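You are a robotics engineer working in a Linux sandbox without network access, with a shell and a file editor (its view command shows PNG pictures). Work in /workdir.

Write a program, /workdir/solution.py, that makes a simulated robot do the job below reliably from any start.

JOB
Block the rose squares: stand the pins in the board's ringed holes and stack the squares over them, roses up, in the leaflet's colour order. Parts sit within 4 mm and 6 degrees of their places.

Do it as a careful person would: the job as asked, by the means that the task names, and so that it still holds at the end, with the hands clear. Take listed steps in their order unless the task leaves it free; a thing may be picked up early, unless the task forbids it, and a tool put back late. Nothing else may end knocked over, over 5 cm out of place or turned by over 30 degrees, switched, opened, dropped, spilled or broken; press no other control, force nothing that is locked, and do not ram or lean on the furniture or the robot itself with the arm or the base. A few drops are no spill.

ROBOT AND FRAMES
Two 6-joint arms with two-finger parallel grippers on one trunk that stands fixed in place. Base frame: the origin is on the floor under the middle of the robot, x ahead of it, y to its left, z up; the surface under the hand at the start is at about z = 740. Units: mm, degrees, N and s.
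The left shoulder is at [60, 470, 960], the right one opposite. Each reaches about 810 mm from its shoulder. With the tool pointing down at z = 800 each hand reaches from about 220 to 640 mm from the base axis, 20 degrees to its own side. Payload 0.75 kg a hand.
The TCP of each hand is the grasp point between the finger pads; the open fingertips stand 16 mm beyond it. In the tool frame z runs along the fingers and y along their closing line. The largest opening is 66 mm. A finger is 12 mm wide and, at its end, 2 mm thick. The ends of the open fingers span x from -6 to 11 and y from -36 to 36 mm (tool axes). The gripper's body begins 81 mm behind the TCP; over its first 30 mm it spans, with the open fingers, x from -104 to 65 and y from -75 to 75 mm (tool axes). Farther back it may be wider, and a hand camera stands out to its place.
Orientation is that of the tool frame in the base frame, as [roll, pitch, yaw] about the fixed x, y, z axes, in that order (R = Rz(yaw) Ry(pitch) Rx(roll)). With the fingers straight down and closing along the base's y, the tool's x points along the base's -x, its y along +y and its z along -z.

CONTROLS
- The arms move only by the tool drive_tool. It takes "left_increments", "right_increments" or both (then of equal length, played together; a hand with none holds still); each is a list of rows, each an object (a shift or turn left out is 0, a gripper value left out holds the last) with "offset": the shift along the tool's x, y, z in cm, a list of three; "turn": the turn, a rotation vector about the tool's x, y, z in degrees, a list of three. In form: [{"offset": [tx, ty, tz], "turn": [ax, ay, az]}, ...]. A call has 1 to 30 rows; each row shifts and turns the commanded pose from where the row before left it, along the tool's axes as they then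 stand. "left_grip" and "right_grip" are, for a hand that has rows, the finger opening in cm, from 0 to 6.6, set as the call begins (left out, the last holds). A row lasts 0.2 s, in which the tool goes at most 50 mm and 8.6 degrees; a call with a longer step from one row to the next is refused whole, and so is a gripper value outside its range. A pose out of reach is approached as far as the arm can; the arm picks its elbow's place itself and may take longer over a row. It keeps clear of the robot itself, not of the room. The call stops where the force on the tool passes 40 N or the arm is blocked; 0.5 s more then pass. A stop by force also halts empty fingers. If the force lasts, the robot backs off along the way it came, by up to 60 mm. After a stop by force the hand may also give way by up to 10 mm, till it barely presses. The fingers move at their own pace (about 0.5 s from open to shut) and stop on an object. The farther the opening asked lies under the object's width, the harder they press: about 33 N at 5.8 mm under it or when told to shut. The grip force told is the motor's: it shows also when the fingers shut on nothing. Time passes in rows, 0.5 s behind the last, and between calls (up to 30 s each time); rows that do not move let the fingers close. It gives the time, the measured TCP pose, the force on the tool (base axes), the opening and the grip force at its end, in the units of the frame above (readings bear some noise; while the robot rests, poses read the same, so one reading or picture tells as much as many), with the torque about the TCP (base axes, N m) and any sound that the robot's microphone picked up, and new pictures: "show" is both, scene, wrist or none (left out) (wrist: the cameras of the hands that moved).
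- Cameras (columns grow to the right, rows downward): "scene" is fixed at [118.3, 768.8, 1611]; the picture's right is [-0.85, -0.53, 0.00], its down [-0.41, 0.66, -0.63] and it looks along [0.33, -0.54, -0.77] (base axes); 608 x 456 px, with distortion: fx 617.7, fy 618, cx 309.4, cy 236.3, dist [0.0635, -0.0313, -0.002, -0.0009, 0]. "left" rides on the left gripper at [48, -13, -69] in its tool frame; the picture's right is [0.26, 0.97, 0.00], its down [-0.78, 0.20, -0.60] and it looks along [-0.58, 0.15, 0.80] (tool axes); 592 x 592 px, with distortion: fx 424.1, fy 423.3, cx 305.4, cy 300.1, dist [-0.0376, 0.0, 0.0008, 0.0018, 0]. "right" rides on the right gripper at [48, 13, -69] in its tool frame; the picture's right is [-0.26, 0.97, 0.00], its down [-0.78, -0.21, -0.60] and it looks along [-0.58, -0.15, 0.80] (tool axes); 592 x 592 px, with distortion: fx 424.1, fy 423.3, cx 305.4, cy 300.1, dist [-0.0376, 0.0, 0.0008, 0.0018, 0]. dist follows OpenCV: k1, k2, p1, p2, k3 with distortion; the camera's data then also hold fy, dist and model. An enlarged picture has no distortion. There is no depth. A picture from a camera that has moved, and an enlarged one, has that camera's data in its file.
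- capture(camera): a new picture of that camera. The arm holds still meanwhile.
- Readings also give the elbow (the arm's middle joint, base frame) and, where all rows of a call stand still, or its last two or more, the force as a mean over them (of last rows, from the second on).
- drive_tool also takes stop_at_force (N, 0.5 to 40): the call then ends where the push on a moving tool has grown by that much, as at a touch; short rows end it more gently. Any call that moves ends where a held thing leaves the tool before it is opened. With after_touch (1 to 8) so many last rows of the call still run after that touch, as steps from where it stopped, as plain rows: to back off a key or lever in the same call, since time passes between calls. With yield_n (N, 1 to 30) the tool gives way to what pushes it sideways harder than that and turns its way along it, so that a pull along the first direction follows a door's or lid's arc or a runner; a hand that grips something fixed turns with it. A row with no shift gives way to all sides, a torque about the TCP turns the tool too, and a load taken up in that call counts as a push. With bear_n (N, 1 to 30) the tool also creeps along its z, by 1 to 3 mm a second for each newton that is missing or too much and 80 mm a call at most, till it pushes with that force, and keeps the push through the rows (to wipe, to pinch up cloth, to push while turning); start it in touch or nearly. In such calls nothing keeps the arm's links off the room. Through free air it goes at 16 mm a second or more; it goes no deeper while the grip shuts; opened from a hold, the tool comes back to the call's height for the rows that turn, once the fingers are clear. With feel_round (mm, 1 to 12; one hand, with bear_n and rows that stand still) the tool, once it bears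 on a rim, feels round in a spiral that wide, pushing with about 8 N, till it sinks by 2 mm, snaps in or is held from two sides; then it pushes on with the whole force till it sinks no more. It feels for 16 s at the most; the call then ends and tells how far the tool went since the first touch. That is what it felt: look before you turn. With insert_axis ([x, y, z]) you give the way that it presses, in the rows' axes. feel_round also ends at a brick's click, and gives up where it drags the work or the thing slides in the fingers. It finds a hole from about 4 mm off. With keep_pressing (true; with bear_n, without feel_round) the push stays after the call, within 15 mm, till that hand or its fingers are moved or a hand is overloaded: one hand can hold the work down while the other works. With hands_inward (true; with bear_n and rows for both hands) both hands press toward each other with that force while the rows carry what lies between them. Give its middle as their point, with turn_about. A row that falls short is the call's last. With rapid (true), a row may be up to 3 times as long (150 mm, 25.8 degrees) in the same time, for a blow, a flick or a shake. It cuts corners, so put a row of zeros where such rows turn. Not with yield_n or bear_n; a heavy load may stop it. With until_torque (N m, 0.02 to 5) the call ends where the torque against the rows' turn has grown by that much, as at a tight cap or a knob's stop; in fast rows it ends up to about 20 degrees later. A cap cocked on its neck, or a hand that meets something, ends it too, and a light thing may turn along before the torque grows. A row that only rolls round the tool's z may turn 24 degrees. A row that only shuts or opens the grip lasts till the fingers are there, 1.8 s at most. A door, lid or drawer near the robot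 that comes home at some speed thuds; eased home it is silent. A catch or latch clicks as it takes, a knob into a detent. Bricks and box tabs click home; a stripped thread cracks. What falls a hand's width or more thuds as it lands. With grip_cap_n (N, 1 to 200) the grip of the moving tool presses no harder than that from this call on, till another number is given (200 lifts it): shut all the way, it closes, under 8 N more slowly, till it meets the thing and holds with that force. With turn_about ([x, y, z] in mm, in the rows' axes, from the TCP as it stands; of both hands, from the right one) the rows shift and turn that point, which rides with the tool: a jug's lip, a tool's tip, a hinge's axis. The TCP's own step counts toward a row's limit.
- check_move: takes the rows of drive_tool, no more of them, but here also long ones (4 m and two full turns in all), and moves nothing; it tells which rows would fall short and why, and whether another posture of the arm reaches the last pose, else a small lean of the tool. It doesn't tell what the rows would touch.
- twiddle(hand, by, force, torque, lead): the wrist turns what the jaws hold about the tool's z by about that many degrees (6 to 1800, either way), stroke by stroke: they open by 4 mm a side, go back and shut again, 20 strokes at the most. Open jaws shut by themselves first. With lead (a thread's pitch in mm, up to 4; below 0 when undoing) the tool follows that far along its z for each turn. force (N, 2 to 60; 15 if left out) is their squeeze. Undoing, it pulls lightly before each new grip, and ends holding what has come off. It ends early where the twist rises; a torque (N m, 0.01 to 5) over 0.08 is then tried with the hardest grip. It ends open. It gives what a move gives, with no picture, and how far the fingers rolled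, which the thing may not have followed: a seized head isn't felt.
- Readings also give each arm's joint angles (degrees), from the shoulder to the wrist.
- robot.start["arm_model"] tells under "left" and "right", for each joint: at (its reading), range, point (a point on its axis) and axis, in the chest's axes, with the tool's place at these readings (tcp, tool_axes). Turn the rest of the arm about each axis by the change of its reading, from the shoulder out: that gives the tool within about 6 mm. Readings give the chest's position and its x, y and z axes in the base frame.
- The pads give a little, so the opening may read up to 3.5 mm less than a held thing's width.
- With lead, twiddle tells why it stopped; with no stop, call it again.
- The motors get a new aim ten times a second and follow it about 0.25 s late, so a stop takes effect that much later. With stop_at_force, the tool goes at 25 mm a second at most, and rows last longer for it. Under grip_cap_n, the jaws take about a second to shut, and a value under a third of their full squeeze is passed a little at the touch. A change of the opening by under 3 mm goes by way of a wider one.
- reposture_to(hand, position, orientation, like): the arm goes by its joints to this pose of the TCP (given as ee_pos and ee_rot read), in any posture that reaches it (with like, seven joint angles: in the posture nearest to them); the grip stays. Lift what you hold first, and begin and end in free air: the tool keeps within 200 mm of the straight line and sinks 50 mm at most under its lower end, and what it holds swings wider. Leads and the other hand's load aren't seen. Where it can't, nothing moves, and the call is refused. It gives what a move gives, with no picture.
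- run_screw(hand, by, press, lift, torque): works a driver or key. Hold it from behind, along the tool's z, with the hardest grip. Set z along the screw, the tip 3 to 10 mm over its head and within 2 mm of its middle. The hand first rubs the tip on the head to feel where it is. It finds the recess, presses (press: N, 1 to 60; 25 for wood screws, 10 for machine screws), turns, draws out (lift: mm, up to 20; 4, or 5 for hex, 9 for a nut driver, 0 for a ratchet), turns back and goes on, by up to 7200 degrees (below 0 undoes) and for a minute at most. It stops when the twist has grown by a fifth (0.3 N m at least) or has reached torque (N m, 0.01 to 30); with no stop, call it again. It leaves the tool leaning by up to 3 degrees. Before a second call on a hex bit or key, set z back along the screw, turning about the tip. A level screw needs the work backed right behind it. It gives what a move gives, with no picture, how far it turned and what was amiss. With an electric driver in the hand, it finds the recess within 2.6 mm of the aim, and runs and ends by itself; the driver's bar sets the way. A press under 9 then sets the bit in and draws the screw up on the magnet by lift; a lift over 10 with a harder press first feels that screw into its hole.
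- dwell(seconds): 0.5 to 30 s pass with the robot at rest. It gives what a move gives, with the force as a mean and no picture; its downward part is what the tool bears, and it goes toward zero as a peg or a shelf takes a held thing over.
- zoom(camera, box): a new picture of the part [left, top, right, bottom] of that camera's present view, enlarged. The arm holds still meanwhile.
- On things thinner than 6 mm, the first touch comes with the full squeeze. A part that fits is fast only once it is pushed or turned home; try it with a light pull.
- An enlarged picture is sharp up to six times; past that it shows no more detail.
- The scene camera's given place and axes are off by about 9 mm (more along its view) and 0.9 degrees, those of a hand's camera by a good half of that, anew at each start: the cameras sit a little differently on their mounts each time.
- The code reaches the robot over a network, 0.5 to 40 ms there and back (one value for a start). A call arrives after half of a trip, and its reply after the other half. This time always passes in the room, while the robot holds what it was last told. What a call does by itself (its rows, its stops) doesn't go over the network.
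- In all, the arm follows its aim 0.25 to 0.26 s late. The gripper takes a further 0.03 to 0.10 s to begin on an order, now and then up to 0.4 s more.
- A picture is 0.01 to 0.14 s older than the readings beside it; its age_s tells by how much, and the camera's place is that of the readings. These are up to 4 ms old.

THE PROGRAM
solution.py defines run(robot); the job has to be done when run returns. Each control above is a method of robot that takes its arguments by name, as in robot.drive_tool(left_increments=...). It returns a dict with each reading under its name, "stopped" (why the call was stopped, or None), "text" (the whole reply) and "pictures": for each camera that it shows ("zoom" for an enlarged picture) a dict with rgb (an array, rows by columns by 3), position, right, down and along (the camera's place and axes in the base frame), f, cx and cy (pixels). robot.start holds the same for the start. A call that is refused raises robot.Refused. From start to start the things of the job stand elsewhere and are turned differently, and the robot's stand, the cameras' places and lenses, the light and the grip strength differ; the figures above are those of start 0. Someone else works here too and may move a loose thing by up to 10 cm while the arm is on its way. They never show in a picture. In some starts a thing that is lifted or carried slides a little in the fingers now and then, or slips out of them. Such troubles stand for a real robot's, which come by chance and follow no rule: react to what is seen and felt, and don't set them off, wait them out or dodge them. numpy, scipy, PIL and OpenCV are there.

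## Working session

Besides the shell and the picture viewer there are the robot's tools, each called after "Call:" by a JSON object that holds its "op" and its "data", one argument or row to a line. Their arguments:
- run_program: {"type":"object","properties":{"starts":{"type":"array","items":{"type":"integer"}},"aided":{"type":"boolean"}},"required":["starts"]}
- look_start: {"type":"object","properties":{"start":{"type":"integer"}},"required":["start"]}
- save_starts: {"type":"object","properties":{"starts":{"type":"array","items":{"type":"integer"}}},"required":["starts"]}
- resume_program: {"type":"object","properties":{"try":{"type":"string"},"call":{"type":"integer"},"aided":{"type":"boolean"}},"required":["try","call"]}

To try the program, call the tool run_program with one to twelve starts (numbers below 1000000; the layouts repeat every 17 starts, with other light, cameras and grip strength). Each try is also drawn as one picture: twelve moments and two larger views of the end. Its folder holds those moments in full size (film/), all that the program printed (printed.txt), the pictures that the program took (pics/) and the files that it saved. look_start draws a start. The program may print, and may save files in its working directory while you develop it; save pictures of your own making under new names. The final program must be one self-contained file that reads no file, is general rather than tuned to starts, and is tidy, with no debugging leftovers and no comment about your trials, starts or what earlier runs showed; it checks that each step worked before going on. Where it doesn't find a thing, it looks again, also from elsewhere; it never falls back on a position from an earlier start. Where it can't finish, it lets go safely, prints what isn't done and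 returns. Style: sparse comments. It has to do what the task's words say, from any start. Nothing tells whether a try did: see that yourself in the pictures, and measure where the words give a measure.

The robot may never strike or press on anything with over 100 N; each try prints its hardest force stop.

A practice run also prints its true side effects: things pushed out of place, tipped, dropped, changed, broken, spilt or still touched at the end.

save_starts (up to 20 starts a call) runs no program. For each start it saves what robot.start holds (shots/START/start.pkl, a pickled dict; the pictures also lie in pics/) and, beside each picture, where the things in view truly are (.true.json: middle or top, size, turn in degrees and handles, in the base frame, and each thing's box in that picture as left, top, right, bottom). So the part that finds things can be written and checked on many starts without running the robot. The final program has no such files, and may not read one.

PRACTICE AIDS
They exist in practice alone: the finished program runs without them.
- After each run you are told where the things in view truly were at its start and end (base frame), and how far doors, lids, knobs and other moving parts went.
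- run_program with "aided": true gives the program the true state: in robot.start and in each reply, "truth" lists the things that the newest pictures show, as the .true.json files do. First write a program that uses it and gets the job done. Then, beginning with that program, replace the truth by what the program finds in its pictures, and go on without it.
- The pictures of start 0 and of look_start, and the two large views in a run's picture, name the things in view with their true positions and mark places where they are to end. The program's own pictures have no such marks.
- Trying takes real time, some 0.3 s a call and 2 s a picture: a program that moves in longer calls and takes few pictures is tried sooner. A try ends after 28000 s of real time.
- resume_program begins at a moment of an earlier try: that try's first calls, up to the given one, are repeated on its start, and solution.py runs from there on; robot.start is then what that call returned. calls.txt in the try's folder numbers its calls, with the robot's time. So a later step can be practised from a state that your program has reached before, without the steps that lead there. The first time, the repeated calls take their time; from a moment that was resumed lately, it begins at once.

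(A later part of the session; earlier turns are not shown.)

View /workdir/dev/t.png

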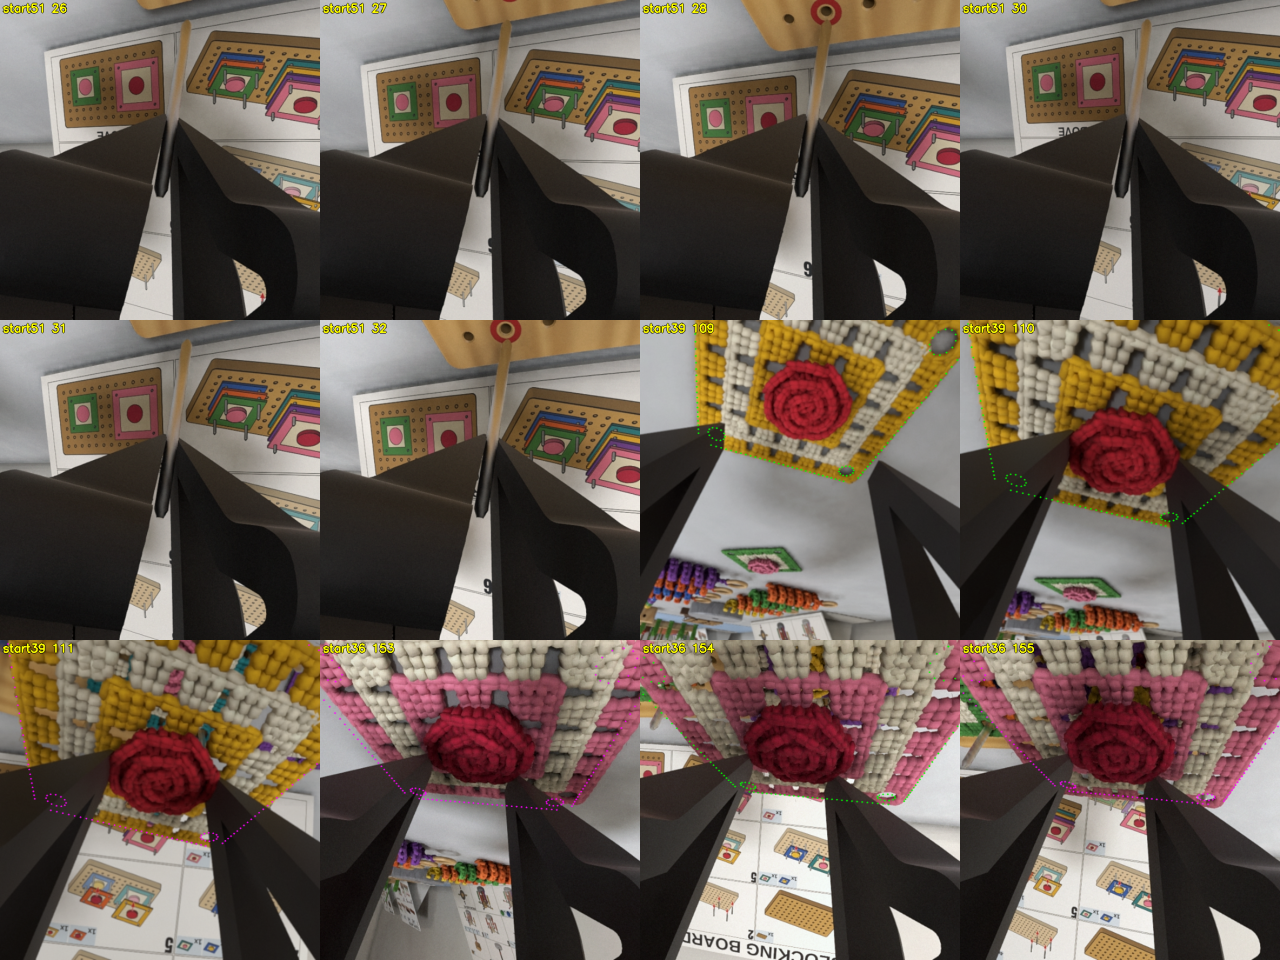

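```bash
cd /workdir && wc -l src/*.py && cat src/a_geom.py src/b_cam.py
```

```text
  123 src/a_geom.py
   80 src/b_cam.py
  208 src/c_things.py
   89 src/d_board.py
  122 src/d_pinview.py
   73 src/e_hand.py
  280 src/f_arm.py
  175 src/g_job.py
  294 src/h_pins.py
  388 src/i_squares.py
   32 src/j_run.py
 1864 total
"""Stand the pins in the blocking board and stack the rose squares over them."""
import contextlib
import functools
import itertools

import cv2
import numpy as np
from scipy.optimize import least_squares
from scipy.spatial.transform import Rotation

UP = np.array([0.0, 0.0, 1.0])
TABLE = 740.0
DECK = 25.0
PIN_LENGTH, PIN_RADIUS, HOLE_DEPTH = 85.0, 2.5, 18.3
STANDING = PIN_LENGTH - HOLE_DEPTH
PIN_TOP = TABLE + DECK + STANDING


# ---------------------------------------------------------------- geometry

def norm(v, axis=None):
    return np.linalg.norm(v, axis=axis)


def unit(v):
    return v / norm(v, -1)[..., None]


def turn(vector):
    return cv2.Rodrigues(np.radians(np.asarray(vector, float)))[0]


def turn_of(R):
    return Rotation.from_matrix(R[:3, :3]).as_rotvec(degrees=True)


def pose(R=np.eye(3), p=(0, 0, 0)):
    T = np.eye(4)
    T[:3, :3], T[:3, 3] = R, p
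    return T


def flat_pose(x, y, z, yaw):
    return pose(turn([0, 0, yaw]), [x, y, z])


def nudge(six):
    return pose(turn(six[3:6]), six[:3])


def inverse(T):
    return pose(T[:3, :3].T, -T[:3, :3].T @ T[:3, 3])


def carry(T, points):
    return np.asarray(points, float) @ T[:3, :3].T + T[:3, 3]


def shifted(T, by):
    return pose(T[:3, :3], T[:3, 3] + by)


def pivoted(T, point, vector):
    return pose(p=point) @ pose(turn(vector)) @ shifted(T, -point)


def circle(count):
    angles = np.arange(count) * 2 * np.pi / count
    return np.c_[np.cos(angles), np.sin(angles), 0 * angles]


def corners(x, y):
    return np.array([[-x, -y, 0], [-x, y, 0], [x, -y, 0], [x, y, 0]], float)


def bearing(v):
    return np.degrees(np.arctan2(v[1], v[0]))


def yaw_of(T):
    return bearing(T[:2, 0])


def lean_of(axis):
    return np.degrees(np.arccos(np.clip(axis[2] / norm(axis), -1, 1)))


def wrap(angle, period=360.0):
    return (angle + period / 2) % period - period / 2


def levelled(T):
    return flat_pose(*T[:3, 3], yaw_of(T))


def blend(A, B, share):
    R = turn(share * turn_of(B[:3, :3] @ A[:3, :3].T)) @ A[:3, :3]
    return pose(R, A[:3, 3] + share * (B[:3, 3] - A[:3, 3]))


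def hand_axes(heading, tilt):
    """Fingers down, then swung by tilt towards the heading; the closing line stays level."""
    return turn([0, 0, heading]) @ turn([0, -tilt, 0]) @ np.diag([-1.0, 1.0, -1.0])


def heading_of(T):
    return bearing(T[:2, 1]) - 90


def hand_at(point, heading, tilt, pad):
    R = hand_axes(heading, tilt)
    return pose(R, point - R @ pad)


def first(options):
    """The option whose first entry, its cost, is least."""
    return min(options, key=lambda option: option[0])


class Trouble(Exception):
    pass


# ---------------------------------------------------------------- pictures

def white_of(rgb):
    pixels = rgb.reshape(-1, 3)[::7].astype(float)
    top = pixels.max(1)
    pixels = pixels[(top > 80) & (top < 250) & (pixels.min(1) > 0.7 * top)]
    return np.median(pixels / pixels.mean(1, keepdims=True), 0) if len(pixels) > 200 else np.ones(3)


def sample(image, pixels):
    pixels = np.clip(pixels, -1e4, 1e4).astype(np.float32)
    return cv2.remap(image, pixels[..., 0], pixels[..., 1], cv2.INTER_LINEAR, borderValue=0)


def chroma(rgb):
    r, g, b = np.moveaxis(np.log(rgb + 12), -1, 0)
    return np.stack([r - g, b - (r + g) / 2], -1)


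class View:
    """A picture with its lens and the best known pose of its camera."""

    def __init__(self, picture, white=1.0):
        self.rgb = np.ascontiguousarray(picture["rgb"] / white, np.float32)
        self.open = np.ones(self.rgb.shape[:2], np.float32)
        u, _, vt = np.linalg.svd(np.array([picture["right"], picture["down"], picture["along"]], float).T)
        self.pose = pose(u @ vt, picture["position"])
        self.K = np.array([[picture["f"], 0, picture["cx"]],
                           [0, picture.get("fy", picture["f"]), picture["cy"]], [0, 0, 1.0]])
        self.dist = np.array(picture.get("dist", np.zeros(5)), float)

    @property
    def eye(self):
        return self.pose[:3, 3]

    def project(self, local):
        z = np.maximum(local[..., 2], 1e-3)
        x, y = local[..., 0] / z, local[..., 1] / z
        k1, k2, p1, p2, k3 = self.dist
        r = np.minimum(x * x + y * y, 1.5)
        gain = 1 + r * (k1 + r * (k2 + r * k3))
        u = x * gain + 2 * p1 * x * y + p2 * (r + 2 * x * x)
        v = y * gain + p1 * (r + 2 * y * y) + 2 * p2 * x * y
        return np.stack([self.K[0, 0] * u + self.K[0, 2], self.K[1, 1] * v + self.K[1, 2]], -1)

    def pixels(self, points):
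        return self.project(carry(inverse(self.pose), points))

    def rays(self, pixels):
        flat = cv2.undistortPoints(np.asarray(pixels, float).reshape(-1, 1, 2), self.K, self.dist)
        return np.c_[flat.reshape(-1, 2), np.ones(len(flat))] @ self.pose[:3, :3].T

    def pale(self):
        """1 where the picture is as light and colourless as the table."""
        top = self.rgb.max(2)
        return ((self.rgb.min(2) > 0.7 * top) & (top > 0.4 * np.percentile(top, 85))).astype(np.float32)

    def cover(self, points):
        """Mark what a convex body hides."""
        local = carry(inverse(self.pose), points)
        if (local[:, 2] > 5).any():
            hull = cv2.convexHull(self.project(local[local[:, 2] > 5]).astype(np.int32))
            cv2.fillConvexPoly(self.open, hull, 0)
            cv2.polylines(self.open, [hull], True, 0, int(self.K[0, 0] / 60))

    def plan(self, frame, half, scale, image=None):
        """The picture laid flat on the xy plane of a frame, at scale pixels a millimetre."""
        xs, ys = (np.arange(-h * scale, h * scale + 1) / scale for h in half)
        T = inverse(self.pose) @ frame
        local = xs[None, :, None] * T[:3, 0] + ys[:, None, None] * T[:3, 1] + T[:3, 3]
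        return sample(self.rgb if image is None else image, self.project(local))

    def locate(self, points, pixels, guess):
        """The pose of a thing whose points lie at these pixels."""
        T = inverse(self.pose) @ guess
        r, t = cv2.solvePnPRefineLM(np.ascontiguousarray(points), np.ascontiguousarray(pixels), self.K,
                                    self.dist, cv2.Rodrigues(T[:3, :3])[0], T[:3, 3:].copy())
        return self.pose @ pose(cv2.Rodrigues(r)[0], t.ravel())
```

```bash
cd /workdir && cat src/c_things.py src/d_board.py
```

```text
# ---------------------------------------------------------------- flat things

class Slab:
    """A rectangular thing of one colour. Its frame lies at the middle of its underside."""

    def __init__(self, name, half, thickness, hue, saturation, band=None, eyelets=(), dark=False):
        self.name, self.half, self.thickness = name, np.array(half, float), thickness
        self.hue, self.saturation, self.band, self.dark = hue, saturation, band, dark
        self.period = 90 if half[0] == half[1] else 180
        points, normals = [], []
        for k, sign in itertools.product((0, 1), (-1, 1)):
            out, along = sign * np.eye(3)[k], np.eye(3)[1 - k]
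            for s in np.linspace(-1, 1, 30) * (half[1 - k] - 7):
                points.append(out * half[k] + s * along)
                normals.append(out)
        for eyelet, out in itertools.product(eyelets, circle(12)):
            points.append(eyelet - EYELET * out)
            normals.append(out)
        self.points, self.normals = np.array(points), np.array(normals)
        self.pose, self.upset = None, False

    def likeness(self, view):
        """1 where the picture has this thing's colour, -1 where it has not."""
        hue, saturation, _ = cv2.split(cv2.cvtColor(cv2.GaussianBlur(view.rgb, (0, 0), 0.8) + 6, cv2.COLOR_RGB2HSV))
        (hue_from, hue_to), (low, high) = self.hue, self.saturation
        inside = np.minimum(((hue_to - hue_from) / 2 - abs(wrap(hue - (hue_from + hue_to) / 2))) / 2,
                            np.minimum(saturation - low, high - saturation) / 0.04)
        return np.clip(inside, -1, 1).astype(np.float32)

    def spot(self, view, around, half, height=0):
        """Search a region at a height over the table: the best match (0 to 1) and its pose."""
        scale, half = 0.4, np.ceil(np.array(half) / 5) * 5
        frame = pose(p=[*around[:2], TABLE + height + 0.7 * self.thickness])
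        plan = view.plan(frame, half, scale, self.likeness(view) * view.open)
        reach = int((norm(self.half) + 30) * scale)
        pale = 0.5 + cv2.blur(view.plan(frame, half, scale, (view.pale() - 0.5) * view.open), (2 * reach, 2 * reach))
        y, x = np.mgrid[-reach:reach + 1, -reach:reach + 1] / scale
        best = (-1, None)
        for yaw in np.arange(0, self.period, 5 if self.band is None else 7.5):
            local = np.stack([x, y], -1) @ turn([0, 0, yaw])[:2, :2]
            beyond = (abs(local) - self.half).max(-1)
            own = (beyond < 0) & (beyond > -(self.band or 25))
            other = (beyond > 2 + self.thickness / 4) & (beyond < 10 + self.thickness / 2)
            if self.band:
                other |= (beyond < -self.band - 3) & (beyond > -self.band - 10)
            match = cv2.filter2D(plan, -1, own / own.sum() - other / other.sum(), borderType=cv2.BORDER_CONSTANT)
            _, score, _, at = cv2.minMaxLoc(match * np.minimum(pale + 0.3, 1))
            if score / 2 > best[0]:
                best = (score / 2, flat_pose(*(frame[:2, 3] + np.array(at) / scale - half), TABLE + height, yaw))
        return best

    def match(self, view, T):
        """From 0 to 1: how much more of this thing's colour shows just inside its outline than outside."""
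        rim, normals = self.points[:120] + self.thickness * UP, self.normals[:120]
        far = np.einsum("ij,ij->i", carry(inverse(T), view.eye) - rim, normals) < 0
        pixels = view.pixels(carry(T, np.array([rim - 5 * normals, rim + 5 * normals - np.outer(~far, self.thickness * UP)])))
        seen = sample(view.open, pixels).min(0) > 0.99
        inner, outer = sample(self.likeness(view), pixels)[:, seen]
        return (inner - outer).sum() / 2 / max(seen.sum(), 10)

    def gaps(self, half, centres, yaw):
        """The gaps between this thing and a rectangle laid at each of some places."""
        own, other = self.pose[:2, :2], turn([0, 0, yaw])[:2, :2]
        axes = np.c_[own, other]
        return (abs((centres - self.pose[:2, 3]) @ axes) - self.half @ abs(own.T @ axes) - half @ abs(other.T @ axes)).max(1)

    def edges(self, view, T, reach, colour):
        """Where the outline truly lies, within reach of where a pose puts it."""
        eye = carry(inverse(T), view.eye)
        near = np.einsum("ij,ij->i", eye - self.points, self.normals) > 0
        points = self.points + np.where(near, 0, self.thickness)[:, None] * UP
        step = max(0.2, reach / 15)
        offsets, width = np.arange(-23, 24) * step, 8
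        pixels = view.pixels(carry(T, points[:, None] + offsets[:, None] * self.normals[:, None]))
        seen = sample(view.open, pixels) > 0.99
        gap = norm(chroma(sample(view.rgb, pixels)) - colour, -1)
        sums = np.pad(np.cumsum(np.minimum(gap, 0.45), 1), ((0, 0), (1, 0)))
        inner, outer = (sums[:, width:-width] - sums[:, :-2 * width]), (sums[:, 2 * width:] - sums[:, width:-width])
        rows, at = np.arange(len(points)), (outer - inner).argmax(1)
        window = at[:, None] + np.arange(2 * width)
        profile = gap[rows[:, None], window]
        low, high = np.median(profile[:, :5], 1), np.median(profile[:, -4:], 1)
        # A dark block's shaded side is not reliably told from its shadow, so only its far edges count.
        seen[near] &= not self.dark
        good = seen[rows[:, None], window].all(1) & (high - low > 0.15) & (low < 0.36) & (at > 0) & (at < 31)
        share = np.clip((high[:, None] - profile) / np.maximum(high - low, 0.01)[:, None], 0, 1)
        found = offsets[at] + (share.sum(1) - 0.5) * step
        places = carry(T, points + found[:, None] * self.normals)
        return points[good], self.normals[good], places[good], seen[:, 15:32].all(1).sum()

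    def refine(self, view, guess, spread, reaches):
        """Fit the outline, keeping to about spread (mm and degrees) of the guess: the share that fits, and the pose."""
        likeness, x, T = self.likeness(view) * view.open, np.zeros(6), guess
        pixel = norm(T[:3, 3] - view.eye) / view.K[0, 0]
        for reach in np.maximum(reaches, 3.2 * pixel):
            inside = view.pixels(carry(T, self.points - 6 * self.normals + self.thickness * UP))[None]
            own = sample(likeness, inside) > 0
            if own.sum() < 12:
                return 0, None
            colour = np.median(chroma(sample(view.rgb, inside))[own], 0)
            points, normals, places, seen = self.edges(view, T, reach, colour)
            if len(points) < 20:
                return 0, None
            planes = np.cross(places - view.eye, np.cross(UP, normals) @ T[:3, :3].T)
            planes /= norm(planes, 1)[:, None]

            def misfit(x):
                return np.einsum("ij,ij->i", carry(guess @ nudge(x), points) - view.eye, planes)

            for _ in range(5):
                error = misfit(x)
                J = np.array([misfit(x + 0.01 * e) - error for e in np.eye(6)]).T / 0.01
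                weights = 0.5 / (1 + (error / (0.25 * reach)) ** 2) ** 2
                A = J.T @ (J * weights[:, None]) + np.diag(np.power(spread, -2.0))
                x -= np.linalg.solve(A, J.T @ (weights * error) + x / np.square(spread))
            T = guess @ nudge(x)
        fitting = abs(misfit(x)) < 0.7 + 1.5 * pixel
        sure = np.sqrt(np.diag(np.linalg.inv(A)))[[0, 1, 5]].max() < 1.5 + 2.2 * pixel
        return sure * fitting.sum() / max(seen, 50), T

    def fit(self, view, guesses, spread, reaches=(6, 3, 2), least=0.4):
        """The best pose that the outline gives from some guesses, or None."""
        best = (least, None)
        for guess in guesses:
            best = max(best, self.refine(view, guess, spread, reaches), key=lambda option: option[0])
            if best[0] > 0.75:
                break
        return best[1]

    def face(self, view, T):
        """1 if the thing shows at this pose, else 0. Dark wood has to stand out all round, to be told from the floor."""
        seen = sample(view.open, view.pixels(carry(T, self.points))[None]).mean()
        return int(not self.dark or seen > 0.55 and self.match(view, T) > 0.6)


class Square(Slab):
    """Its pose is that of its cloth, with z towards the side that shows; it is upset if that is the back."""

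    def __init__(self, colour, size, hue, saturation):
        half, band = {"large": (50.0, 12.5), "small": (40.0, 15.0)}[size]
        self.size, self.eyelets = size, corners(half - 10, half - 10)
        super().__init__(colour + " square", (half, half), 3.0, hue, saturation, band, self.eyelets)

    def face(self, view, T):
        """1 if a rose shows at this pose, -1 if just its back does, and 0 if neither."""
        frame, radius = T @ pose(p=7 * UP), np.hypot(*np.mgrid[-28:29, -28:29])
        colours, seen = chroma(view.plan(frame, (28, 28), 1)), view.plan(frame, (28, 28), 1, view.open) > 0.99
        rose = np.median(colours[radius < 5], 0)
        if seen[radius < 20].mean() < 0.9 or rose[0] < 0.15 or norm(rose) < 0.4:
            return 0
        along, across = colours @ rose / (rose @ rose), colours @ [-rose[1], rose[0]] / (rose @ rose)
        return 1 if ((along > 0.65) & (abs(across) < 0.35) & (radius < 28)).sum() > 900 else -1

    def glimpses(self, view):
        """Poses, however tilted, that explain the largest patches of this colour."""
        mask = cv2.morphologyEx(np.uint8(self.likeness(view) * view.open > 0), cv2.MORPH_CLOSE, np.ones((7, 7)))
        hulls = [cv2.convexHull(patch) for patch in cv2.findContours(mask, cv2.RETR_EXTERNAL, cv2.CHAIN_APPROX_SIMPLE)[0]]
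        for hull in sorted(hulls, key=cv2.contourArea, reverse=True)[:4]:
            if len(hull) > 4 and cv2.contourArea(hull) > 800:
                quad = cv2.approxPolyN(hull, 4).reshape(-1, 2).astype(float)
                found = cv2.solvePnPGeneric(corners(*self.half)[[0, 1, 3, 2]], quad, view.K, view.dist, flags=cv2.SOLVEPNP_IPPE)
                for r, t in zip(*found[1:3]):
                    T = view.pose @ pose(cv2.Rodrigues(r)[0], t.ravel())
                    if TABLE - 25 < T[2, 3] < PIN_TOP + 50:
                        yield T if carry(inverse(T), view.eye)[2] > 0 else T @ pose(turn([180, 0, 0]))

    def has_band(self, point, way):
        """Whether a stripe through a point may be just one of its own bands."""
        return self.gaps(np.zeros(2), point[None, :2], 0)[0] < 5 and abs(wrap(bearing(way) - yaw_of(self.pose), 90)) < 10

    def height(self):
        """Of its lowest point, over the table."""
        rose = 16 * circle(12) + (self.thickness - ROSE_TOP if self.upset else ROSE_TOP) * UP
        return carry(self.pose, np.vstack([corners(*self.half), rose]))[:, 2].min() - TABLE

    def lies_well(self):
        return not self.upset and is_flat(self.pose)


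def is_flat(T):
    return lean_of(T[:3, 2]) < 5 and T[2, 3] < TABLE + 6


def leaflet_order():
    return [Square("teal", "large", (165, 200), (0.25, 2)), Square("blue", "small", (205, 240), (0.3, 2)),
            Square("yellow", "large", (37, 58), (0.45, 2)), Square("orange", "small", (10, 30), (0.55, 2)),
            Square("purple", "large", (258, 298), (0.25, 2)), Square("green", "small", (90, 135), (0.25, 2)),
            Square("pink", "large", (325, 358), (0.22, 0.62))]


def make_board():
    return Slab("board", (130, 80), DECK, (28, 44), (0.35, 0.75))


def make_holder():
    return Slab("pin block", (80, 33), DECK, (2, 29), (0.2, 0.66), dark=True)


def make_place(half, T):
    place = Slab("place", half, 0, None, None)
    place.pose = T
    return place


EYELET, ROSE_TOP = 4.6, 15.0
SLOTS = np.array([[x, y, DECK] for x in (-60, -20, 20, 60) for y in (-18, 18)])


# ---------------------------------------------------------------- the board's holes

HOLES = np.array([[x, y, DECK] for x in range(-110, 111, 20) for y in range(-60, 61, 20)])
RINGS = {"large": corners(40, 40) + [-70, 0, DECK], "small": corners(30, 30) + [60, -10, DECK]}
RINGED = np.vstack(list(RINGS.values()))
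CHAMFER = 0.7


def hole_pixels(view, board, window):
    scale, deck = 3, board @ pose(p=DECK * UP)
    plan, seen = view.plan(deck, (130, 80), scale), view.plan(deck, (130, 80), scale, view.open)
    grey = np.log(plan[..., 0] + plan[..., 1] + 8)
    radius = np.hypot(*np.mgrid[-15:16, -15:16]) / scale
    core, rim = (radius < 2.6).astype(np.float32), ((radius > 3.2) & (radius < 4.4)).astype(np.float32)
    darkness = cv2.filter2D(grey, -1, rim / rim.sum() - core / core.sum())
    spokes, radii = circle(16)[:, :2], np.arange(1.2, 4.6, 0.1)
    w, points, places = int(window * scale), [], []
    for hole in HOLES:
        j, i = ((hole[:2] + [130, 80]) * scale).astype(int)
        patch = darkness[i - w:i + w + 1, j - w:j + w + 1]
        di, dj = np.unravel_index(patch.argmax(), patch.shape)
        if patch[di, dj] < 0.17 or min(di, dj) == 0 or max(di, dj) == 2 * w or seen[i, j] < 1:
            continue
        middle = np.array([j + dj - w, i + di - w])
        profile = sample(grey, middle + scale * spokes[:, None] * radii[None, :, None])
        around = profile[:, -6:].mean(1)
        red, green, blue = plan[middle[1] - 14:middle[1] + 15, middle[0] - 14:middle[0] + 15].mean((0, 1))
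        if np.ptp(around) > 0.45 or blue > 0.75 * red or not 0.6 * red < green < 0.95 * red:
            continue
        rise = np.maximum(np.diff(np.exp(profile - around[:, None]), axis=1), 0) ** 3
        edge = rise @ (radii[:-1] + 0.05) / (rise.sum(1) + 1e-12)
        points.append(hole - CHAMFER * UP)
        places.append([*(middle / scale - [130, 80] + spokes.T @ edge / 8), 0])
    return np.array(points), view.pixels(carry(deck, np.reshape(places, (-1, 3))))


def track_board(view, board):
    """Fit the grid of holes from a guess good to a few millimetres: (pose, points, pixels) or None."""
    for window in (6, 2.5, 1.5):
        points, pixels = hole_pixels(view, board, window)
        for _ in range(3):
            if len(points) < 10 or np.linalg.svd(points - points.mean(0))[1][1] < 30:
                return None
            board = view.locate(points, pixels, board)
            error = norm(view.pixels(carry(board, points)) - pixels, 1)
            good = error < max(2.5 * np.median(error), 0.5)
            points, pixels = points[good], pixels[good]
    millimetres = np.median(error) * norm(board[:3, 3] - view.eye) / view.K[0, 0]
    fits = len(points) > 24 and millimetres < 0.45 and lean_of(board[:3, 2]) < 12
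    return (board, points, pixels) if fits and rings_seen(view, board) >= 3 else None


def trim_board(view, board):
    """Correct a nearly right pose of the board by the holes in view, however few: the pose, or None."""
    x = np.zeros(4)

    def misses(x):
        return view.pixels(carry(board @ flat_pose(*x), points)) - pixels

    for window in (6, 2):
        points, pixels = hole_pixels(view, board @ flat_pose(*x), window)
        if len(points) < 3:
            return None
        x = least_squares(lambda x: np.r_[misses(x).ravel(), x / [12, 12, 3, 1.5]], x,
                          loss="soft_l1", f_scale=0.5, max_nfev=20).x
    return board @ flat_pose(*x) if (norm(misses(x), 1) < 1.5).sum() >= max(3, 0.6 * len(points)) else None


def rings_seen(view, board, holes=RINGED):
    """How many of the red and blue rings show where they belong."""
    ring, wood = (view.pixels(carry(board, holes[:, None] + radius * circle(16))) for radius in (6.3, 10))
    redder, bluer = np.moveaxis(chroma(sample(view.rgb, ring)) - chroma(sample(view.rgb, wood)), -1, 0)
    seen = sample(view.open, wood) > 0.99
    shows = seen & np.where(holes[:, :1] < 0, redder > 0.25, bluer > 0.5)
    return (shows.sum(1) >= np.maximum(0.4 * seen.sum(1), 2)).sum()


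def find_bare_board(view, slab, guess):
    """As track_board, but from a rough place. To an uncalibrated arm the board may seem higher or lower than it is."""
    found = track_board(view, guess)
    for height in (0, 25, 50, -25):
        if not found:
            guesses = slab.spot(view, guess[:3, 3], (260, 260), height)[1:]
            outline = slab.fit(view, guesses, (20, 20, 15, 4, 4, 10), (15, 10, 6, 4))
            if outline is not None:
                found = track_board(view, outline) or track_board(view, outline @ flat_pose(0, 0, 0, 180))
    return found
```

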